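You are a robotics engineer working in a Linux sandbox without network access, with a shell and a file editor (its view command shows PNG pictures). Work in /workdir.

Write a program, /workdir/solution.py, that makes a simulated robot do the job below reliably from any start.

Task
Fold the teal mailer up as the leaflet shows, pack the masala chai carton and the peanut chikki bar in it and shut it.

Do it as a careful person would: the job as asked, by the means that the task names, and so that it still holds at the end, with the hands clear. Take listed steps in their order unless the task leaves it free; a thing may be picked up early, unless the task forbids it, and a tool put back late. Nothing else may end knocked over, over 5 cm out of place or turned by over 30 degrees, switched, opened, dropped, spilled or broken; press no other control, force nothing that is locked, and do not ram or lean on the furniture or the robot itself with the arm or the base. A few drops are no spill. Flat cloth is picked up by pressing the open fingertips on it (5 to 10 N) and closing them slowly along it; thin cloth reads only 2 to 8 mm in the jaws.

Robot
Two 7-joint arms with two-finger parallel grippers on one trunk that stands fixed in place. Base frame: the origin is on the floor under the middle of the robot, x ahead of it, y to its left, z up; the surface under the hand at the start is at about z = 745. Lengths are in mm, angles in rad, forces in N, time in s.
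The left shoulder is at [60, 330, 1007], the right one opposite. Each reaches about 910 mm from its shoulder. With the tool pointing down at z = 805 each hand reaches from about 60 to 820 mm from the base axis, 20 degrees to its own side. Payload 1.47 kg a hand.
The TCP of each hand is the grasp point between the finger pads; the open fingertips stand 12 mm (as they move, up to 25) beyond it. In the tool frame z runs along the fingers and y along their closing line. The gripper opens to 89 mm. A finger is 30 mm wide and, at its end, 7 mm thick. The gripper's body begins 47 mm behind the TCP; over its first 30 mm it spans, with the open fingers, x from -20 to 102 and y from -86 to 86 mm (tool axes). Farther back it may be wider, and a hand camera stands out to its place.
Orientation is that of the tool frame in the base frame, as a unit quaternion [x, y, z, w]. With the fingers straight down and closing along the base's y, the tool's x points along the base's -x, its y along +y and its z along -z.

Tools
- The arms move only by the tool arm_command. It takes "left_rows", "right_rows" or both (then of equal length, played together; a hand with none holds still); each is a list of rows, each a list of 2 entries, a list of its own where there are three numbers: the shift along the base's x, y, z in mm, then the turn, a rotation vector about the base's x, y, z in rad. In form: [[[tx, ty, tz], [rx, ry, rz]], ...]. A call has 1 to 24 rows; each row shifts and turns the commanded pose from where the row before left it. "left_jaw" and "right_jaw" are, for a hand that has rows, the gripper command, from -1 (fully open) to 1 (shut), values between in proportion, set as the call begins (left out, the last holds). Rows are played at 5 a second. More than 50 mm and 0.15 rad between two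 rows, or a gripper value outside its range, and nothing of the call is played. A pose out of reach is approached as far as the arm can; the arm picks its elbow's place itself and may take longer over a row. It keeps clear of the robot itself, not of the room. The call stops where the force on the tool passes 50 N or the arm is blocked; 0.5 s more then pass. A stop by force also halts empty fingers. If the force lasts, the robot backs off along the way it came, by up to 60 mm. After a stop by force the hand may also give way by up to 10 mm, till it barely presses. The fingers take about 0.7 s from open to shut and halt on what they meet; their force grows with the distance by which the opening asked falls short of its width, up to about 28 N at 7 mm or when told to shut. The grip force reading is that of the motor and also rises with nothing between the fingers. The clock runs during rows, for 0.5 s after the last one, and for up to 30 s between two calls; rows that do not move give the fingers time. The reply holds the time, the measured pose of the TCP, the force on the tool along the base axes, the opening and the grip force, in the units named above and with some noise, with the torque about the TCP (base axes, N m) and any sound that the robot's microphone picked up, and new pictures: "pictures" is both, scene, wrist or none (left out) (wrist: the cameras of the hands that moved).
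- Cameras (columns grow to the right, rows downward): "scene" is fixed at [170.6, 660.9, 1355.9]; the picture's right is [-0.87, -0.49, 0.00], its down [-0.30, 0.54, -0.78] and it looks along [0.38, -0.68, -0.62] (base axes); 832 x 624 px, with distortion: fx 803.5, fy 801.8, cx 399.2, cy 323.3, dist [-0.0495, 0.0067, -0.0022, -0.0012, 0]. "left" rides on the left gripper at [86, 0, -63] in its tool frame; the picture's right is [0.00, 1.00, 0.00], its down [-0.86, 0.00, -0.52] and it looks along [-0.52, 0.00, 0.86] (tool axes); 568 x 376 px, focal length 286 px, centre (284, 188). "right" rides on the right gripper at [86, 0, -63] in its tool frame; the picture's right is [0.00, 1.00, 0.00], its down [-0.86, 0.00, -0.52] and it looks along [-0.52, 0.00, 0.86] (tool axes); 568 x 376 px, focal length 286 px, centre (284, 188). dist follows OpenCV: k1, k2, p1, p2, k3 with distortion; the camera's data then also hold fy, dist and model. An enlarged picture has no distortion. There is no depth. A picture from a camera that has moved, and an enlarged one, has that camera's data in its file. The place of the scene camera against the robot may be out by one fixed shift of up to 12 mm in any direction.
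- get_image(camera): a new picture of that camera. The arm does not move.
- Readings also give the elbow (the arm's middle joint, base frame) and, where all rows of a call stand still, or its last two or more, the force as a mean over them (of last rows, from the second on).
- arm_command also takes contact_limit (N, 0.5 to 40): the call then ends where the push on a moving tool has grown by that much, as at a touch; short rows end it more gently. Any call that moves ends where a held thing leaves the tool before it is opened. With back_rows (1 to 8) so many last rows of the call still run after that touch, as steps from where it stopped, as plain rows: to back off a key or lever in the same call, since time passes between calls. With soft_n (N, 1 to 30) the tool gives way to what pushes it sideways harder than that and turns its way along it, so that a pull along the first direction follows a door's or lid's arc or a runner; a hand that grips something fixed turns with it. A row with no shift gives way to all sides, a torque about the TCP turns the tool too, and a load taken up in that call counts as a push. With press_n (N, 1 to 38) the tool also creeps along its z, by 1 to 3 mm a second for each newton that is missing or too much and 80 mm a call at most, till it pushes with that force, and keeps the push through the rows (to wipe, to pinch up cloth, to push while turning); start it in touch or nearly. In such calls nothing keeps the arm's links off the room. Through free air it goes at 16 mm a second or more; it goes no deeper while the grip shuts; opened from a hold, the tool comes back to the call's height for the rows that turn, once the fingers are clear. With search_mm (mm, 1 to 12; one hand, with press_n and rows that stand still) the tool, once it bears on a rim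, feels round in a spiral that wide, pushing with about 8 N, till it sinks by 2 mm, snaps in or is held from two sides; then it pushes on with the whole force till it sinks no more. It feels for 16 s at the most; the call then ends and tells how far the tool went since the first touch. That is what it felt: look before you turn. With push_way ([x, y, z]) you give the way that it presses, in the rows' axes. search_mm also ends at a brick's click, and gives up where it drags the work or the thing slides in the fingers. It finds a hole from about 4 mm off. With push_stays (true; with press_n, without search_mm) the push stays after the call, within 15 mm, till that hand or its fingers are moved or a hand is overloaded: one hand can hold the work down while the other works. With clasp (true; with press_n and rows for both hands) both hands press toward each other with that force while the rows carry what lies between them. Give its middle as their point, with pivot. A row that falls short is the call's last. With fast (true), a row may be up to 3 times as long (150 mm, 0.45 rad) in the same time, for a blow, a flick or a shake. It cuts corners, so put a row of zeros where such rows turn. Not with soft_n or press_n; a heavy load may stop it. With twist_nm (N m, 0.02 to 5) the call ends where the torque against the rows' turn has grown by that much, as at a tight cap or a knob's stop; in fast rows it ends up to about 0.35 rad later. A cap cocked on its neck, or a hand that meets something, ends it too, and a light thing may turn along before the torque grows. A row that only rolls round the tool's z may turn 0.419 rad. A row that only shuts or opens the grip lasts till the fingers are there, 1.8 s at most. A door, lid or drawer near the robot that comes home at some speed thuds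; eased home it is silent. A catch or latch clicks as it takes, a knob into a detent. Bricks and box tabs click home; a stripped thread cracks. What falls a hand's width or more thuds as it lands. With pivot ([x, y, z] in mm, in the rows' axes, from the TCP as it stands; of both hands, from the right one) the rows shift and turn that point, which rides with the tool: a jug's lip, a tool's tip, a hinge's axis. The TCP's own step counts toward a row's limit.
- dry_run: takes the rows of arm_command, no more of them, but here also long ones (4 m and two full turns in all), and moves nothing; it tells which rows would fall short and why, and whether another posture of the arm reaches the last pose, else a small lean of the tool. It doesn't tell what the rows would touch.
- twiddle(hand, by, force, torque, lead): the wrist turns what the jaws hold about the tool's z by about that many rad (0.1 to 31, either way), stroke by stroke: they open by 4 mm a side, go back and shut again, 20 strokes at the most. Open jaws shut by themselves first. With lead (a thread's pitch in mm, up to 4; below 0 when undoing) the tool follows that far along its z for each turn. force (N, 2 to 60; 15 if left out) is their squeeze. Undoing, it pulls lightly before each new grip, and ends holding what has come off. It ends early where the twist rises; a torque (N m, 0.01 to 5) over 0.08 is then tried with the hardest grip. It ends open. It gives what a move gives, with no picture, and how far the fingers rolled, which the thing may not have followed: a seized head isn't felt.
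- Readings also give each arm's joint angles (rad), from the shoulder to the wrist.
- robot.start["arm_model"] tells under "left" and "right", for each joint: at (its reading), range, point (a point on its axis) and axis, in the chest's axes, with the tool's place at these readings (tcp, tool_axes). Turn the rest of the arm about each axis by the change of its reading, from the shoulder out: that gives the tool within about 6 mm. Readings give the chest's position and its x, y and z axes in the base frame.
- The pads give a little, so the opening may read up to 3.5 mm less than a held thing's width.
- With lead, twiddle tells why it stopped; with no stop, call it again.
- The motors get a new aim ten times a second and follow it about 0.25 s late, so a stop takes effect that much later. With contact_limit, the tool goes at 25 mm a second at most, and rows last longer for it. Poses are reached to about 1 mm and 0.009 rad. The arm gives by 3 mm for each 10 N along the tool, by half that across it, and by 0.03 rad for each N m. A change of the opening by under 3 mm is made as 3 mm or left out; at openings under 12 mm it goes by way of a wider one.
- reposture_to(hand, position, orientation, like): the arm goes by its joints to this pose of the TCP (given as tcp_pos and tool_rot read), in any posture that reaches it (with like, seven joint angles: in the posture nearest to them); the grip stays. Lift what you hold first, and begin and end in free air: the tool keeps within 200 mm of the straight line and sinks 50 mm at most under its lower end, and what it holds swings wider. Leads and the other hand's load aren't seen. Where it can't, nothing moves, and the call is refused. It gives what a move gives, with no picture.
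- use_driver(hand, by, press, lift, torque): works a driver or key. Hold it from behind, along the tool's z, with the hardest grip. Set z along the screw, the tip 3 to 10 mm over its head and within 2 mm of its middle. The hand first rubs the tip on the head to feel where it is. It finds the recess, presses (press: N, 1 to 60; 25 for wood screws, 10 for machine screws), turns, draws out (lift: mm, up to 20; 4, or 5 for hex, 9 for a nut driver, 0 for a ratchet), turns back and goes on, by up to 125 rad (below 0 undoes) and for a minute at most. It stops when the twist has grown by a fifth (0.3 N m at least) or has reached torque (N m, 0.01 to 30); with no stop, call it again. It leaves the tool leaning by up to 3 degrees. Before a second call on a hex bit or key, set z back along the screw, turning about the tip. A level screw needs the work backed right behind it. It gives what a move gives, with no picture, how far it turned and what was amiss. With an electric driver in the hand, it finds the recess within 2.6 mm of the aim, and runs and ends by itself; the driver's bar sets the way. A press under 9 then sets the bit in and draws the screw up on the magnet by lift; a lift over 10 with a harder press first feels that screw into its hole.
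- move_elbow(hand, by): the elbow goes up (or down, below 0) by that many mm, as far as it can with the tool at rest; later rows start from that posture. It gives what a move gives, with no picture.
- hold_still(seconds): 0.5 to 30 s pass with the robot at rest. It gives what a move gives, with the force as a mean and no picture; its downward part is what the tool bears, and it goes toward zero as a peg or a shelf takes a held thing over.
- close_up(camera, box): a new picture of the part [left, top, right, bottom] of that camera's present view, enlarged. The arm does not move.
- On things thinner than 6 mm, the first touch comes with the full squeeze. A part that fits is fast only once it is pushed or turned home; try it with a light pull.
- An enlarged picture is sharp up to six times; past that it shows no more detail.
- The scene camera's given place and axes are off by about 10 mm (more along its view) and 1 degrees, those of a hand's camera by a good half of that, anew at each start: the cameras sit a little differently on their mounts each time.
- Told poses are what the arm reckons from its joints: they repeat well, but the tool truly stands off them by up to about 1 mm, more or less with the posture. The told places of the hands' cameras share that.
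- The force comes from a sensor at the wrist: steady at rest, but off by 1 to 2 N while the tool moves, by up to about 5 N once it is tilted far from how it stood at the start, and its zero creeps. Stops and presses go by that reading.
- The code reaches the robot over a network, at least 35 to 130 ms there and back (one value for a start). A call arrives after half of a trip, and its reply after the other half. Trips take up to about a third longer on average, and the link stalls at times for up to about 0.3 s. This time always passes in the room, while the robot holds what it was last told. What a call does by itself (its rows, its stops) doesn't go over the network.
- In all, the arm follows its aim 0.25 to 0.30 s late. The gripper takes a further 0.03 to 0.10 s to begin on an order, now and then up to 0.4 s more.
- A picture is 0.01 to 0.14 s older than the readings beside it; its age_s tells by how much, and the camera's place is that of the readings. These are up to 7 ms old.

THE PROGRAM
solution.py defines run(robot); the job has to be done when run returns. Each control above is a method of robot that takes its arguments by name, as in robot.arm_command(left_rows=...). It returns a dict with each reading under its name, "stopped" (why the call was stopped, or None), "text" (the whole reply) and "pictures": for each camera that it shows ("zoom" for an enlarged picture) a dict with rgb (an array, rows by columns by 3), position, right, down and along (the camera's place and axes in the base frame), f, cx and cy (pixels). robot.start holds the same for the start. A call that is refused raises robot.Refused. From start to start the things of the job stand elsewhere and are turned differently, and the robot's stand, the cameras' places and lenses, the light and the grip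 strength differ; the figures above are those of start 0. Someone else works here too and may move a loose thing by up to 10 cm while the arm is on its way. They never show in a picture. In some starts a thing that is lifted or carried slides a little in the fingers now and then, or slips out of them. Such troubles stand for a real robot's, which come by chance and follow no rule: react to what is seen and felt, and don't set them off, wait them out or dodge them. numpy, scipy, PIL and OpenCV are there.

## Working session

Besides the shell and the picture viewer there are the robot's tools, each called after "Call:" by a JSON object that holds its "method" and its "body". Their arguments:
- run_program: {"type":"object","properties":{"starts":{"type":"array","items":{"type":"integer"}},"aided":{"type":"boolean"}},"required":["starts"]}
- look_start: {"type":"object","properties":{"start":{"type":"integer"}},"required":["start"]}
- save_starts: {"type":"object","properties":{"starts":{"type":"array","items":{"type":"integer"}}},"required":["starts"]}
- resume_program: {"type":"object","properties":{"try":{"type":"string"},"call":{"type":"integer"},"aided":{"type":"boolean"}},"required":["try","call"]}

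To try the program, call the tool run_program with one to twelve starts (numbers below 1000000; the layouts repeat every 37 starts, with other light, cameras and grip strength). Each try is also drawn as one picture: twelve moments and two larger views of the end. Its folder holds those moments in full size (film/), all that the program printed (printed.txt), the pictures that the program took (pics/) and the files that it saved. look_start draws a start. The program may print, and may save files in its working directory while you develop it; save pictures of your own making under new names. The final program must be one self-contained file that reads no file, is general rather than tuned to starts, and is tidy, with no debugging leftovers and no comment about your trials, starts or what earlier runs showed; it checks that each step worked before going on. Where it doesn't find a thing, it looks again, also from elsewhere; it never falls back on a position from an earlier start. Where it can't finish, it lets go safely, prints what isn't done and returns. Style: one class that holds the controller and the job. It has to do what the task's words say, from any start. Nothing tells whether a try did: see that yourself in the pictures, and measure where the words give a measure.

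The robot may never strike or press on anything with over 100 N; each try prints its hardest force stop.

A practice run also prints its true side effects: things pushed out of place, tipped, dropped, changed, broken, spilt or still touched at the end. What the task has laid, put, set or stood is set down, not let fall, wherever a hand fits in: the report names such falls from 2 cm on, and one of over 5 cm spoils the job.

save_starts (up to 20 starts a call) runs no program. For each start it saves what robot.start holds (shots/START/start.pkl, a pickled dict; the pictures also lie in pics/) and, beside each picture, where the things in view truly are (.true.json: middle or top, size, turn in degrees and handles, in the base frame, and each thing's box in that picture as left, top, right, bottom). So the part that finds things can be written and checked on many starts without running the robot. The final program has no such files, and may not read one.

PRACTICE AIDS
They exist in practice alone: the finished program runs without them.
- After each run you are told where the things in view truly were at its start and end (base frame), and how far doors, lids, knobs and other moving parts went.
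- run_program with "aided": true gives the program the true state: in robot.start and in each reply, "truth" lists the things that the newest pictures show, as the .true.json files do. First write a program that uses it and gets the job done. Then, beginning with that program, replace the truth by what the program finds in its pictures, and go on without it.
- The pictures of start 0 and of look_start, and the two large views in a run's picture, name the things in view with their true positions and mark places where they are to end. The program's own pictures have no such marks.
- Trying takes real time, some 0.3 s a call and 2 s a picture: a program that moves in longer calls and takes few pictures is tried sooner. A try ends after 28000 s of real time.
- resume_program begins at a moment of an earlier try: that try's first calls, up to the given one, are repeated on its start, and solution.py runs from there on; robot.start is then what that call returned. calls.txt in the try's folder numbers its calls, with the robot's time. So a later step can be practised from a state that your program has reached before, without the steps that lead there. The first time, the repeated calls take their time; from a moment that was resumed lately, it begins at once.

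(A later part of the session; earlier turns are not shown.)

```bash
cd /workdir && cat src/6fold.py
```

```text
    # ------------------------------------------------------------------ looking and holding

    @staticmethod
    def lookout(azimuth):
        """A waypoint above and beside the mailer from which the hand's camera sees it."""
        return (145 + 30 * cosd(azimuth), 10 + 80 * sind(azimuth), 235), azimuth, \
            (33 * max(0, cosd(azimuth)) ** 2, 12 * min(0, sind(azimuth)))

    def park(self, g, azimuth):
        """Bring a free hand to its lookout, with the elbow up."""
        self.release(g)
        goal = self.pose(g, *self.lookout(azimuth), opening=0)
        if np.linalg.norm(goal - self.aim[g]) < 15 and not self.opening[g]:
            return
        part_turn = self.aim[g][3] + np.clip(goal[3] - self.aim[g][3], -30, 30)
        self.move({g: [np.r_[goal[:3], part_turn, goal[4:]]]}, jaws={g: 0})
        if abs(goal[3] - self.aim[g][3]) > 1 or abs(self.read(g, "joint angles")[2]) > 0.35:
            self.repose(g, goal)

    def track(self, views):
        """Bring the mailer's place and folds up to date; tells whether it was found about as expected."""
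        place, folds = self.place.copy(), dict(self.folds)
        self.fit(views)
        self.folds.update(folds)
        for name in self.in_work:
            self.scan_fold(views, name)
        if self.fit(views):
            return True
        self.place, self.folds = place, folds
        return False

    def find(self, views):
        """Track the mailer; if it is not where it was, search the views for it."""
        if self.track(views):
            return True
        place = self.place.copy()
        self.search(views, place[2] + np.arange(-60, 61, 4))
        self.settle(views, [place, self.place])
        if self.track(views):
            return True
        self.place = place
        return False

    def stays(self, g):
        """Whether the hand's camera sees the mailer where it was."""
        place = self.place.copy()
        return self.find([self.snap(g)]) and np.linalg.norm(self.place - place) < 8

    def look(self, g, azimuth=255):
        """Find the mailer from the lookout; failing that, from higher up and other sides."""
        self.park(g, azimuth)
        found = self.find([self.snap(g)])
        for other in (0, 90, 255):
            if not found:
                self.repose(g, self.pose(g, (150, 40 * sind(other), 330), other))
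                found = self.find([self.snap(g)])
        self.require(found, "the mailer cannot be made out")
        self.park(g, azimuth)

    def push_way(self, g):
        """Down and, on flat card, a little toward the shoulder, so that the arm does not give sideways."""
        inward = self.shoulder(g) - complex(*self.aim[g][:2])
        return raised(0.35 * (self.holds[g] != "rim") * inward / abs(inward), -1)

    def hold(self, g, where):
        """Press the mailer to the table with the shut fingers, leaning out of the other hand's way."""
        (x, y, z), _, azimuth, lean, spot, newtons = HOLDS[where]
        self.release(g)
        tips = [(x + 50, y, 115), (x + 12, y, z + 30), (x + 12, y, z + 30), (x, y, z + 4)]
        self.path(g, *[(tip, azimuth, (lean, 0), spot) for tip in tips])
        self.holds[g] = where
        self.press(g, newtons, 8, self.push_way(g), push_stays=True)
        self.require(abs(self.tip(g, spot)[2] - z) < 4, "the holding finger missed its place")

    def steady(self, g, where, azimuth=255):
        """Have the other hand hold the mailer there, unless it does already, and look with this one."""
        place, play, holding_azimuth, _, spot, _ = HOLDS[where]
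        for _ in range(3):
            if self.holds.get(-g) != where:
                if self.holds.get(g) != where:
                    self.park(g, azimuth)
                self.look(-g, holding_azimuth)
                self.hold(-g, where)
            self.look(g, azimuth)
            if np.linalg.norm(self.tip(-g, spot) - place) < play:
                return
            self.release(-g)
        raise RuntimeError("the mailer does not stay under the holding finger")

    def pinch(self, g):
        """Take the front wall between the fingers."""
        self.release(g)
        self.path(g, ((110, -61, 125), 180, (30, 0)), *[((75, -61, 80), 180, (30, 0))] * 3,
                  ((45, -59, 24), 180, (30, 0)), opening=40, dwell=1)
        self.holds[g] = "pinch"
        self.path(g, ((45, -56.5, 24), 180, (30, 0)), opening=0, dwell=3)
        self.require(1 < self.read(g, "opening") < 6, "the front wall is not in the fingers")

    def release(self, g):
        back = -tool_axes(*self.aim[g][3:])[:, 2]
        if self.holds.get(g) == "pinch":
            del self.holds[g]
            self.jaw(g, 30)
            self.shift(g, 75 * back)
        elif g in self.holds:
            off = -12 * self.push_way(g)
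            del self.holds[g]
            self.aim[g], self.aim_unsure[g] = self.measured(g), False
            self.shift(g, off, off + 40 * (back + UP))
            self.aim_unsure[g] = True

    # ------------------------------------------------------------------ folding the box

    def fold_front(self, g):
        """Lift the front wall from under the table's edge and crease it well past upright."""
        def against(a, lean):
            return on_wall(-1, a, 53, 40), 90, (0, -lean), TOE

        if self.folds["front"] < 20:
            self.arrange_blank()
        self.steady(g, "blank", 90)
        under = vec(0, 0.5, -0.866)
        tips = [(40, -140, 80), (40, -128, 25), (40, -128, -26), (40, -108, -26)]
        tips += [on_wall(-1, a, 63, 40) + under * depth
                 for a, depth in [(0, 23), (8, 22), (16, 20), (28, 18), (42, 16), (60, 13)]]
        if self.folds["front"] >= 20:
            tips = [(40, -140, 80), (40, -135, 12)] + tips[-3:]
        else:
            self.require(self.inside_edge(complex(*self.to_base((40, -119.5, 0))[:2])) < -24, "the blank has moved")
        self.path(g, *[(tip, 90, (0, -30), TOE) for tip in tips[:2]])
        self.path(g, *[(tip, 90, (0, -30), TOE) for tip in tips[2:]], step=25)
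        self.folds["front"] = 84
        self.path(g, against(75, 28), against(90, 25), against(110, 20), against(122, 15))
        self.path(g, against(136, 12), against(150, 10), step=3, dwell=20)
        self.path(g, against(125, 8), against(100, 8), against(70, 8), ((55, -110, 100), 90))
        self.folds["front ear", 1] = self.folds["front ear", -1] = -10
        self.look(g, 70)
        self.require(self.folds["front"] > 72, "the front wall does not stand")

    def crease_back(self, g):
        """Hold the back wall down and raise the floor by the front wall; laid down again, the
        floor leaves the back wall and the lid slanting off the table."""
        def lifted(a):
            pitch = 0.72 * a
            tip = 45, 56.5 - 113 * cosd(a) + 22.6 * sind(pitch), HALF_CARD + 113 * sind(a) + 22.6 * cosd(pitch)
            return tip, 180, (30, 0), (0, 0), -pitch

        if self.folds["back"] > 20:
            return
        if -g in self.holds:
            self.hold(-g, "back wall")
        self.steady(g, "back wall", 90)
        self.pinch(g)
        self.path(g, *map(lifted, range(0, 61, 10)), dwell=20)
        self.path(g, *map(lifted, (50, 40, 30)))
        self.folds["back"] = 26
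        self.release(-g)
        self.path(-g, ((210, 40, 115), 90, (33, 0), PAD))
        self.place = self.roomy_place()
        self.path(g, *map(lifted, (30, 20, 10, 5)), step=15)
        self.path(g, lifted(0), contact_limit=6)
        self.hold(-g, "side wall")
        self.look(g)
        self.require(self.folds["back"] > 20, "the back wall did not rise")

    def fold_back(self, g):
        """Push the lid up from behind its wing, then crease the back wall well past upright."""
        def behind(a, up, x, lower=0, lean=32):
            return on_wall(1, a, up, x) - lower * UP, 270, (lean, 0), TOE

        self.steady(g, "side wall")
        self.path(g, ((185, 60, 130), 270, (25, 0)), *[(tip, 270, (25, 0), TOE) for tip in
                                                       [(175, 215, 80), (108, 228, 50), (100, 225, 15)]])
        self.path(g, behind(20, 158, 84, 40, 25), behind(27, 157, 86, 36, 25), behind(35, 156, 88, 32, 27),
                  behind(45, 156, 90, 27, 30), behind(60, 156, 93, 22, 30), step=25)
        self.folds["back"] = 89
        self.path(g, behind(75, 157, 93, 22, 30), behind(90, 132, 98), behind(105, 128, 98), behind(120, 120, 90),
                  step=25)
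        self.path(g, behind(130, 100, 76), behind(138, 75, 68), behind(142, 58, 62), behind(156, 54, 60),
                  step=8, dwell=36)
        self.path(g, behind(140, 60, 64), behind(134, 80, 70), behind(128, 100, 80), behind(118, 122, 95),
                  behind(100, 128, 100), behind(85, 130, 103), behind(68, 130, 108),
                  ((200, 110, 130), 270, (32, 0)), ((200, 0, 140), 270, (20, 0)), step=25)
        self.folds["back ear", 1] = self.folds["back ear", -1] = -14
        self.look(g)
        self.require(self.folds["back"] > 86, "the back wall does not stand")

    def fold_ear(self, g, end):
        """Sweep an ear of the front (end -1) or back wall inward, almost flat on its wall."""
        def against(a, z, lean):
            along, normal = vec(cosd(a), -end * sind(a), 0), vec(-sind(a), -end * cosd(a), 0)
            touch = vec(90, end * (56.5 + 0.15 * z), z) + 39 * along - HALF_CARD * normal
            return touch - np.clip(normal * (4, 3, 0), -1, 1) * (5, 14.7, 0), 270, lean

        name = "back ear" if end > 0 else "front ear", g
        self.steady(g, "floor")
        if end > 0:
            approach = [((190, 20, 85), (35, -8)), ((185, 115, 55), (52, -8)), ((170, 120, 40), (52, -10)),
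                        ((131, 120, 30), (54, -14)), ((131, 100, 30), (54, -18))]
            sweep = [((130, 60, 29), 270, (54, -18)), ((127, 36, 26), 270, (53, -18)), ((121, 25, 22), 270, (50, -15)),
                     ((114, 16, 20), 270, (46, -12)), ((97, 8, 15), 270, (33, -10)),
                     against(115, 12, (20, -8)), against(140, 10, (12, -8)), against(163, 9, (10, -8))]
        else:
            approach = [(tip, (15, 0)) for tip in [(170, -104, 70), (160, -106, 24), (126, -106, 20)]]
            sweep = [against(a, z, (lean, 0)) for a, z, lean in
                     [(-20, 18, 15), (15, 16, 15), (45, 16, 15), (70, 16, 12), (90, 16, 10),
                      (115, 14, 10), (140, 11, 10), (163, 10, 10)]]
        self.path(g, *[(tip, 270, lean) for tip, lean in approach])
        self.folds[name] = 91
        self.path(g, *sweep, step=12, turn_step=4, dwell=15)
        self.path(g, against(140, 12, (10, -3)), against(115, 16, (12, -3)), against(90, 22, (15, -3)),
                  ((125, 0, 50), 270, (20, -3)), ((150, -5, 85), 270, (20, 0)), step=25)
        self.look(g)
        self.require(self.folds[name] > 78, "the ear still stands out")

    def fold_side(self, g):
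        """Raise an outer side wall, roll its inner wall down over the ears and click the tabs in."""
        if self.holds.get(-g) != "pinch":
            self.park(g, 255)
            self.look(-g)
            self.pinch(-g)
        self.look(g)
        if self.folds["back"] < 87:
            self.straighten_back(g)
        self.raise_side(g)
        self.lock_side(g)

    def straighten_back(self, g):
        """Push the back wall upright, so that its ear sinks below the side wall's top."""
        def behind(a):
            return on_wall(1, a, 130, 88), 270, (38, 0), TOE

        self.path(g, *[(tip, 270, (38, 0)) for tip in [(200, 20, 140), (195, 135, 130), (100, 135, 130)]],
                  behind(65), behind(80), step=35)
        self.path(g, behind(97), step=10, dwell=5)
        self.path(g, behind(72), ((200, 115, 130), 270, (38, 0)), ((200, 0, 140), 270, (20, 0)))
        self.folds.update(back=87, front=90)
        self.look(g)

    def raise_side(self, g):
        """Rock the box to lift the side off the table, get under it and push it up and over."""
        pivot, tilt = (95, 11) if self.folds["outer", -g] > 45 else (200, 9)

        def rocked(part):
            a, arm = part * tilt, pivot - 45
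            tip = pivot - arm * cosd(a) + 24 * sind(a), -56.5, arm * sind(a) + 24 * cosd(a)
            return self.pose(-g, tip, 180, (30 + a, 0))

        def beside(x, z, lean, spot=(0, 0)):
            return (x, -3, z), 270, (lean, 0), spot

        def outside(a, up, lean, spot):
            return beside(93.4 + up * cosd(a) + HALF_CARD * sind(a), HALF_CARD + up * sind(a), lean, spot)

        def low(*places):
            return [self.pose(g, *beside(x, z, 45)) for x, z in places]

        finger = (0, 27)
        if self.folds["outer", g] > 35:
            self.path(g, beside(170, 140, 30), opening=46)
            self.path(g, *[beside(*place, (0, -23)) for place in
                           [(165, 85, 30), (150, 60, 30), (135, 45, 30), (115, 48, 28), (99, 52, 20)]], step=10)
        else:
            self.path(g, beside(235, 140, 30))
            self.move({g: low((245, 80), (250, 65), (238, 28)), -g: [rocked(0), rocked(1)]}, dwell=1)
            self.move({g: low((212, 28), (210, 30), (206, 35), (199, 42)),
                       -g: [rocked(part) for part in (1, 0.67, 0.33, 0)]}, step=8)
            self.path(g, outside(32, 108, 45, PAD), outside(45, 108, 42, PAD), outside(60, 110, 35, PAD),
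                      outside(75, 112, 28, PAD), step=20)
            self.path(g, outside(77, 112, 25, finger), opening=46, step=12)
            self.path(g, *[beside(*place, finger) for place in
                           [(95, 113, 20), (80, 112, 18), (62, 100, 15), (52, 84, 10), (48, 66, 6)]], step=10)
        self.path(g, beside(47, 52, 3, finger), beside(46, 38, 0, finger), step=7)

    def lock_side(self, g):
        """Squeeze the inner wall to the outer one, then press on their top with the palm."""
        clicks = self.clicks
        for opening, z in [(38, 28), (32, 16), (32, 8), (20, 8), (0, 8)]:
            width = max(opening, 10)
            blocked = self.move({g: [self.pose(g, (95.3 - width / 2, -3, z), 270, opening=width)]},
                                jaws={g: opening}, step=5, dwell=2 if opening else 8, contact_limit=14)
            self.require(not blocked, "the inner wall does not go down")
        self.folds.update({("outer", g): 90, ("top", g): 93, ("inner", g): 86})
        self.jaw(g, 16)
        self.path(g, ((89, -3, 12), 270), ((89, 8, 20), 270, (0, -15)), ((89, 22, 25), 270, (0, -30)), step=12, dwell=1)
        self.press(g, 7, 6)
        self.press(g, 7, 4, jaws={g: 0})
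        self.press(g, 12, 3, jaws={g: 16})
        self.press(g, 36, 10)
        self.shift(g, turn(0, 0, self.place[2]) @ (0, -3, 10))
        self.path(g, ((89, 0, 80), 270, (0, -20)), ((100, -15, 110), 270, (0, -5)), opening=26)
        self.look(g)
        self.require(self.clicks > clicks and self.folds["outer", g] > 80, "the tabs did not click in")

    # ------------------------------------------------------------------ shutting it

    def fold_flap(self, g):
        """Take the tuck flap by its corner and turn it about its crease, the lid staying upright."""
        def corner(pitch, lid=0, out=0):
            tip = 45 + out * sind(FLAP_LEAN), *on_flap(lid, pitch - lid, 24 + out * cosd(FLAP_LEAN), 0)
            return tip, 0, (FLAP_LEAN, 0), (0, 0), pitch

        self.steady(g, "rim", 0)
        first = max(0, self.folds["flap"])
        self.path(g, corner(first, out=75), corner(first, out=65), corner(first), opening=70, dwell=1)
        self.path(g, corner(first), opening=0, dwell=4)
        self.require(1 < self.read(g, "opening") < 6, "the tuck flap is not in the fingers")
        self.folds["flap"] = 65
        self.path(g, *[corner(a, -a / 11) for a in np.linspace(first, 110, 12)], turn_step=7, dwell=15)
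        self.path(g, corner(100, -7), corner(90, -4), corner(80, -2), corner(72), turn_step=7)
        self.jaw(g, 36)
        self.path(g, corner(72, out=50), corner(60, out=70), corner(30, out=110), turn_step=7)
        self.look(g, 0)
        self.require(self.folds["flap"] > 50, "the tuck flap is not folded")

    def fold_wing(self, g):
        """Sweep a lid wing forward, almost flat on the lid."""
        def against(a, lean, lid=5, out=43):
            y, z = on_lid(lid, 52, off=0)
            y += HALF_CARD * cosd(a) - out * sind(a) + 4.2 * np.clip(3 * cosd(a), -1, 1)
            return (82.3 + out * cosd(a) + HALF_CARD * sind(a), y, z), 0, lean, HEEL

        self.steady(g, "rim", 0)
        self.path(g, ((190, 80, 160), 0, (45, 0)), ((160, 85, 125), 0, (45, 0), HEEL), ((125, 85, 117), 0, (45, 0), HEEL))
        self.folds["wing", g] = 94
        self.path(g, *[against(a, (45, 0), 10) for a in (0, 25, 50, 70, 90)], against(115, (45, -8)),
                  against(140, (42, -16), 2), against(160, (40, -22), 0), against(175, (40, -24), -3), step=12, dwell=20)
        self.path(g, against(150, (42, -20)), against(120, (45, -10)), against(90, (45, 0)),
                  against(60, (45, 0), out=50), ((170, -20, 140), 0, (35, 0)), step=20)
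        self.look(g)
        self.require(self.folds["wing", g] > 80, "the wing is not folded")

    def lower_lid(self, g):
        """Crease the lid by pushing it down till the tuck flap is just above the front wall."""
        def behind(a, off=HALF_CARD):
            return (28, *on_lid(a, 95, off=off) + (4.2, 0)), 0

        self.steady(g, "rim", 0)
        self.path(g, ((110, 85, 215), 0, (5, 0)), ((28, 88, 200), 0), behind(0, 28))
        self.folds["lid"] = 32
        self.path(g, *map(behind, (0, 20, 40, 52, 62)), step=20, dwell=20)
        self.path(g, behind(45), behind(30), ((60, 10, 205), 0))
        self.look(g, 0)
        self.require(self.folds["lid"] > 22, "the lid did not come down")

    def tuck_lid(self, g):
        """Lead the tuck flap behind the front wall with a fingertip, then press the lid home."""
        def against(lid, flap, off=HALF_CARD):
            corner = 4.2 * np.clip((lid + flap - 125) / 15, -1, 1) * vec(cosd(35), sind(35))
            return (28, *on_flap(lid, flap, 36, off) - corner), 0, (0, -35)

        self.steady(g, "rim", 0)
        lid, flap = self.folds["lid"] + self.folds["back"] - 90, self.folds["flap"]
        if lid < 62:
            self.path(g, ((40, -30, 205), 0, (0, -15)), against(lid, flap, 25), against(lid, flap))
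            self.path(g, against(lid + 4, 85), against(min(lid + 10, 50), 105), against(52, 110), against(58, 110),
                      against(64, 109), against(69, 106), step=10, dwell=20)
            self.path(g, against(69, 106, 12), ((28, -72, 110), 0, (0, -25)), ((60, -60, 170), 0, (0, -10)))
            self.folds.update(lid=69, flap=102)
            self.look(g, 0)
            self.require(self.folds["lid"] > 60 and self.folds["flap"] > 92, "the tuck flap is not in the box")
        self.path(g, ((28, -40, 140), 0, (0, -10)))
        self.folds.update(lid=91, flap=88)
        self.path(g, ((28, -42, 85), 0, (0, -10)), ((28, -44, 70), 0, (0, -10)), step=8, contact_limit=14)
        self.press(g, 9, 20)
        height = self.tip(g)[2]
        self.shift(g, 60 * UP)
        self.look(g, 0)
        self.require(height < 67 and self.folds["lid"] > 85, "the lid is not home")
```

```bash
cd /workdir && cat src/7pack.py src/8job.py src/9dev.py build.py ed.py
```

```text
    # ------------------------------------------------------------------ packing

    def over_thing(self, g, spot, height, opening):
        """The pose to take a thing by its long sides, with the camera on the freer end."""
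        place = complex(*spot[:2])
        outward = place - self.shoulder(g)
        heading = np.angle(outward, deg=True)

        def freedom(azimuth):
            camera = place + 95 * cis(azimuth)
            tall = self.rim()[self.rim()[:, 2] > TABLE_Z + 70] @ [1, 1j, 0]
            room = np.clip(on_grid(self.room, camera).item(), -10, 40)
            return room + 2 * min(abs(tall - camera).min(), 70) - 4 * max(0, abs(azimuth - heading) - 160)

        azimuth = max(heading + wrap(spot[2] + vec(90, 270) - heading), key=freedom)
        lean = -np.clip((abs(outward) - 680) / 4, 0, 20) * outward / abs(outward)
        tool = azimuth, lean.real, lean.imag
        return np.r_[raised(place, TABLE_Z + height) - tip_length(opening) * tool_axes(*tool)[:, 2], tool]

    def in_box(self, spot):
        return (abs(self.to_mailer(vec(*spot[:2], 0))[:2]) < (90, 56)).all()

    def sight(self, g, name):
        """Where a thing lies on the table or in the box, as the hand's camera sees it now, or None."""
        view = self.snap(g)
        spot = self.find_thing([view], name)
        if spot is not None and self.in_box(spot):
            spot = self.find_thing([view], name, 2 * HALF_CARD)
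        return spot

    def seek(self, g, name):
        """Look for a thing from high over its last place and over the box."""
        for x, y, _ in (self.goods[name], self.to_base((60 * g, -40, 0))):
            for azimuth in (90 * g, 0):
                self.repose(g, vec(min(x, 620), y, 1090, azimuth, 0, 0))
                if (spot := self.sight(g, name)) is not None:
                    return spot
        raise RuntimeError(f"the {name} cannot be made out")

    def packed(self, name):
        """Whether a thing lies in its half of the box, clear of where the tuck flap and the wings go."""
        x, y, _ = self.to_mailer(raised(footprint(name, self.goods[name]), 0)).T
        return abs(x).max() < 77 and min(x * np.sign(GOODS[name][1])) > -8 and -47 < y.min() and y.max() < 59

    def hover(self, g, name):
        """Hover over a thing till it is seen where the hand expects it."""
        width = GOODS[name][0][0]
        self.path(g, ((120, -10, 260), 255), opening=width + 24)
        self.repose(g, self.over_thing(g, self.goods[name], 260, width))
        for _ in range(4):
            self.move({g: [self.over_thing(g, self.goods[name], height, width) for height in (250, 110)]})
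            spot = self.sight(g, name)
            if spot is not None and np.linalg.norm((spot - self.goods[name])[:2]) < 15:
                self.goods[name] = spot
                return
            self.shift(g, 150 * UP)
            self.goods[name] = self.seek(g, name) if spot is None else spot
        raise RuntimeError(f"the {name} does not lie still")

    def pick(self, g, name):
        """Take the thing under the hand lightly by its long sides and lift it to just over the walls' height."""
        width, spot = GOODS[name][0][0], self.goods[name]
        floor, above, opening = (3, 75, width + 12) if self.in_box(spot) else (0, 40, width + 24)
        self.move({g: [self.over_thing(g, spot, height, width) for height in (100, 90, above)]}, jaws={g: opening})
        droop = 40 * sind(np.linalg.norm(self.aim[g][4:]))
        touched = self.move({g: [self.over_thing(g, spot, floor + 4 + 0.6 * droop, width)]}, step=3, contact_limit=7)
        self.require(not touched or self.tip(g)[2] < floor + 13, f"the fingers did not get round the {name}")
        self.jaw(g, width - 4, 4)
        self.require(abs(self.read(g, "opening") - width - 0.5) < 3, f"the {name} is not in the fingers")
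        self.carry(g, name, [self.aim[g] + np.r_[height * UP, 0, 0, 0] for height in (12, 78 + droop)])

    def carry(self, g, name, poses, **options):
        stopped = self.move({g: poses}, carrying=True, **options)
        if self.read(g, "opening") < GOODS[name][0][0] - 2.5 or "held thing" in (stopped or ""):
            self.goods[name][:2] = self.on_hand(g)[:2]
            raise RuntimeError(f"the {name} slipped out of the fingers")
        return stopped

    def bring_over_box(self, g, name):
        """Carry a thing low round the lid, while the other hand's camera watches the box."""
        x, y, height = self.tip(g)
        poses = []
        if not self.in_box(self.goods[name]):
            if y > 0:
                poses.append(np.r_[self.pose(g, (max(x, 245), min(y, 110), height), 270)[:3], self.aim[g][3:]])
                poses.append(np.r_[self.pose(g, (245, -10, height), 270)[:3], self.aim[g][3], 0, 0])
            poses.append(self.pose(g, (np.clip(x, 200, 240), min(y, 0), height), 270))
        x = abs(GOODS[name][1])
        poses.append(self.pose(g, (x, -2, height), 270))
        for _ in range(12):
            if not self.stays(-g):
                self.carry(g, name, [np.r_[self.aim[g][:2], TABLE_Z + 270, self.aim[g][3:]]])
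                self.carry(g, name, [self.pose(g, (150, -25, 250), 270)])
                self.look(-g)
                poses = [self.pose(g, tip, 270) for tip in [(x, -25, 250), (x, -25, 110), (x, -2, height)]]
            if not poses:
                return
            self.carry(g, name, [poses.pop(0)])
        raise RuntimeError("the box does not stand still")

    def pack(self, name):
        """Set a thing down on the floor of the box."""
        (width, _, _), x = GOODS[name]
        g, x = (1, x) if x > 0 else (-1, -x)
        self.park(-g, 255)
        self.look(g)
        self.hover(g, name)
        if not self.packed(name):
            self.pick(g, name)
            self.bring_over_box(g, name)
            for z, step in [(28, 4), (2, 1.2)]:
                if self.carry(g, name, [self.pose(g, (x, -2, z), 270)], step=step, contact_limit=4):
                    break
            self.require(self.tip(g)[2] < 45, f"the {name} does not go into the box")
            self.jaw(g, width + 8)
            self.path(g, ((x, -2, 100), 270), ((x, 12, 130), 270))
            self.goods[name][:2] = self.on_hand(g)[:2]
            spot = self.sight(g, name)
            self.require(spot is not None, f"the {name} is not seen in the box")
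            self.goods[name] = spot
        self.move({g: [np.r_[self.pose(g, (120, -40, 150), 270)[:3], self.aim[g][3:]]]})
        self.require(self.packed(name), f"the {name} lies askew")
    # ------------------------------------------------------------------ the job

    def steps(self):
        """What each step is called, the folds it changes, its method and that method's arguments."""
        yield "finding the things", [], self.survey
        yield "sliding the blank to the table's edge", [], self.arrange_blank
        g = self.nearer_hand()
        yield "folding up the front wall", ["front"], self.fold_front, g
        yield "creasing the back wall", ["back"], self.crease_back, g
        g = self.nearer_hand()
        yield "folding up the back wall", ["back"], self.fold_back, g
        for side in (g, -g):
            yield f"folding in the {HAND[side]} back ear", [("back ear", side)], self.fold_ear, side, 1
            yield f"folding in the {HAND[side]} front ear", [("front ear", side)], self.fold_ear, side, -1
        for side in (-g, g):
            yield f"rolling the {HAND[side]} side wall", [("outer", side)], self.fold_side, side
        for name in GOODS:
            yield f"packing the {name}", [], self.pack, name
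        yield "folding the tuck flap", ["flap"], self.fold_flap, -g
        for side in (-g, g):
            yield f"folding the {HAND[side]} lid wing", [("wing", side)], self.fold_wing, side
        yield "lowering the lid", ["lid"], self.lower_lid, g
        yield "tucking the lid in", ["lid", "flap"], self.tuck_lid, g

    def nearer_hand(self):
        """The hand that has the blank best within its reach, neither too near nor too far."""
        lid = complex(*self.to_base((0, 200, 0))[:2])
        return min(HAND, key=lambda g: abs(abs(lid - self.shoulder(g)) - 620))

    def let_go(self):
        """Free both hands and draw them back along their fingers."""
        for g in sorted(HAND, key=lambda g: g in self.holds):
            try:
                if g in self.holds:
                    self.release(g)
                else:
                    self.aim[g] = self.measured(g)
                    if self.read(g, "opening") > 1:
                        self.jaw(g, self.read(g, "opening") + 12)
                    back = -tool_axes(*self.aim[g][3:])[:, 2]
                    self.shift(g, 10 * back, np.clip(250 - self.tip(g)[2], 20, 110) * back)
            except (RuntimeError, self.robot.Refused) as trouble:
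                print(f"Drawing back the {HAND[g]} hand: {trouble}.")

    def attempt(self, what, folds, method, *arguments):
        """Do one step; after trouble let go, look at what is there and try again."""
        self.in_work = folds
        for again in range(4):
            try:
                if again and folds:
                    self.look(arguments[0], 0)
                method(*arguments)
                return True
            except (RuntimeError, self.robot.Refused) as trouble:
                print(f"Trouble in {what}: {trouble}.")
                self.let_go()
        return False

    def run(self):
        steps = self.steps()
        for step in steps:
            if not self.attempt(*step):
                print("Not done:", ", ".join([step[0]] + [later[0] for later in steps]) + ".")
                return
        self.let_go()
        print("The mailer is folded, packed and shut.")


def run(robot):
    MailerJob(robot).run()


import pickle, base64, zlib, sys, traceback
np.set_printoptions(precision=1, suppress=True, linewidth=200)
TN = {'front': 'front wall', 'back': 'back wall', 'lid': 'lid', 'flap': 'tuck flap'}
SH = {'front': 'F', 'back': 'B', 'lid': 'lid', 'flap': 'flap'}
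for g_ in HAND:
    for k_, v_, s_ in [('front ear', 'front ear', 'fe'), ('back ear', 'back ear', 'be'), ('outer', 'outer wall', 'O'), ('top', 'wall top', 'T'), ('inner', 'inner wall', 'I'), ('wing', 'lid wing', 'w')]:
        TN[k_, g_] = HAND[g_] + ' ' + v_; SH[k_, g_] = HAND[g_][0] + s_
KEEP = 'place folds mount opening aim aim_unsure holds goods clicks edge room in_work T hands'.split()
class Proxy:
    def __init__(s, r, n): s.r = r; s.n = n; s.T = {}; s.now = []; s.Refused = r.Refused; s.start = dict(r.start); s.start.setdefault('arm_model', RESUME and RESUME['arm_model'])
    def __getattr__(s, k):
        def f(**a):
            s.n += 1; r = getattr(s.r, k)(**a); s.now = [t['name'] for t in r.get('truth', [])]
            s.T.update({t['name']: t for t in r.get('truth', [])})
            x = [l[:200] for l in r['text'].split('\n') if not l.startswith(('clock', 'left_', 'right_', 'chest', 'stops so far')) and 'joints allow' not in l and 'as was asked' not in l]
            if x and k != 'get_image': log('   !', s.n, x)
            return r
        return f
def log(*a):
    with open('log.txt', 'a') as f: print(*a, file=f)
class Dev(MailerJob):
    hands = ()
    def state(s): return {k: getattr(s, k) for k in KEEP if hasattr(s, k)}
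    def nearer_hand(s):
        s.nh = getattr(s, 'nh', 0) + 1
        if len(s.hands) < s.nh: s.hands += s.hands[:1] if RESUME and RESUME['k'] > 4 else (super().nearer_hand(),)
        return s.hands[s.nh - 1]
    def note(s, r):
        super().note(r); f = sys._getframe(); names = []
        while f: names.append((f.f_code.co_name, f.f_lineno)); f = f.f_back
        who = next(n for n in names if n[0] not in ('note', 'send', 'move', 'path', 'shift', 'jaw', 'press'))
        M = turn(0, 0, s.place[2])
        with open('moves.txt', 'a') as f: print(s.robot.n, r['clock'], *who, *[f"{HAND[g][0]}{s.tip(g)} F{s.read(g, 'wrist_force') @ M} w{s.read(g, 'opening')}" for g in HAND], file=f)
        if who[0] in PROBE:
            T = {}
            for cam in ('scene', 'left', 'right'): s.robot.get_image(camera=cam); T.update({k: s.robot.T[k] for k in s.robot.now})
            log('  probe', s.robot.n - 3, who, T.get('teal mailer', {}).get('tilt'), *[f"{SH[k]}={T['teal mailer ' + TN[k]]['now']:.1f}" for k in TN if 'teal mailer ' + TN[k] in T and abs(T['teal mailer ' + TN[k]]['now']) > 2])
        with open('q.txt', 'a') as f: print(s.robot.n, *who, *[f"{s.read(g, 'joint angles')} {s.read(g, 'elbow').round()}" for g in HAND], file=f)
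    def view(s, g, picture):
        st = s.state(); st.pop('room', 0)
        pickle.dump(dict(g=g, picture=picture, reading={k: v for k, v in s.reading.items() if k != 'pictures'}, state=st, T=s.robot.T, now=s.robot.now), open(f'v{s.robot.n:03d}.pkl', 'wb'))
        return super().view(g, picture)
    def track(s, views):
        ok = super().track(views); T = s.robot.T; m = T.get('teal mailer')
        tr = lambda k: T['teal mailer ' + TN[k]]['now'] if 'teal mailer ' + TN[k] in s.robot.now else np.nan
        log(' look', s.robot.n, HAND[views[0]['g']][0], 'ok' if ok else 'FAIL', f'{s.agreement:.2f}', s.doubt, s.place, 'err', m and np.r_[s.to_mailer(vec(*m['centre']))[:2], wrap(m['yaw'] - s.place[2]), m['tilt']],
            *[f'{SH[k]}={s.folds[k]:.0f}/{tr(k):.0f}' for k in TN if k in s.in_work or k in ('front', 'back') or abs(s.folds[k] - tr(k)) > 5])
        return ok
    def sight(s, g, name):
        r = super().sight(g, name); t = s.robot.T.get(name)
        log(' sight', s.robot.n, r, s.fits, t and (t['centre'], t['yaw'] % 180, t['tilt'])); return r
    def slide_blank(s, m, t):
        super().slide_blank(m, t); log(' slid to', s.place, 'crowding', s.crowding(m, t).max().round(), 'goal', np.round(s.work_place()))
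    def let_go(s):
        e = sys.exc_info()[1]
        if e:
            log('TROUBLE', s.robot.n, e); s.troubles = getattr(s, 'troubles', 0) + 1; s.robot.get_image(camera='scene')
            if s.troubles > MAXTROUBLE: raise StopIteration
        super().let_go()
    def attempt(s, what, *a):
        s.k = getattr(s, 'k', -1) + 1
        if RESUME and s.k < RESUME['k']: return True
        s.T = s.robot.T
        pickle.dump(dict(s.state(), k=s.k, n=s.robot.n, arm_model=s.arm_model), open(f's{s.k:02d}.pkl', 'wb'))
        log('STEP', s.k, what, 'call', s.robot.n, 't', s.reading['clock'])
        if s.k > LAST: raise StopIteration
        return super().attempt(what, *a)
def run(robot):
    j = Dev(Proxy(robot, RESUME['n'] if RESUME else 0))
    if RESUME:
        j.__dict__.update({k: RESUME[k] for k in KEEP if k in RESUME}); j.robot.T = j.T
    try: j.run()
    except StopIteration: print('stopped at step', j.k)
    except Exception: print(traceback.format_exc()[-900:])
"""build.py final | build.py [last=N] [trouble=N] [from=runs/X/sNN.pkl]"""
import sys,glob,base64,zlib,pickle
a=dict(x.split('=') for x in sys.argv[1:] if '=' in x)
s=''.join(open(f).read() for f in sorted(glob.glob('src/[1-8]*.py')))
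if 'final' in sys.argv: s=''.join(l for l in s.splitlines(True) if '#DEV' not in l)
else:
    s+=open('src/9dev.py').read()+f"LAST={a.get('last',99)}\nMAXTROUBLE={a.get('trouble',0)}\nRESUME=None\nPROBE={a.get('probe','').split(',')}\n"
    if 'from' in a:
        b=open(a['from'],'rb').read()
        if 'at' in a: b=pickle.dumps({**pickle.loads(b),**pickle.load(open(a['from'][:-7]+'v%03d.pkl'%int(a['at']),'rb'))['state'],'n':int(a['at'])})
        s+=f"RESUME=pickle.loads(zlib.decompress(base64.b64decode({base64.b64encode(zlib.compress(b))!r})))\n"; print('resume at call',pickle.loads(b)['n'])
if 'extra' in a: s+=open(a['extra']).read()
compile(s,'solution.py','exec'); open('solution.py','w').write(s)
def ed(f,*pairs):
    import glob
    f=glob.glob(f'/workdir/src/{f}*.py')[0]; s=open(f).read()
    for a,b in zip(pairs[::2],pairs[1::2]):
        if isinstance(a,tuple):
            i=s.index(a[0]); k=s.index(a[1],i+1) if a[1] else len(s); s=s[:i]+b+s[k:]
        else:
            assert s.count(a)==1,(s.count(a),a); s=s.replace(a,b)
    open(f,'w').write(s)
```

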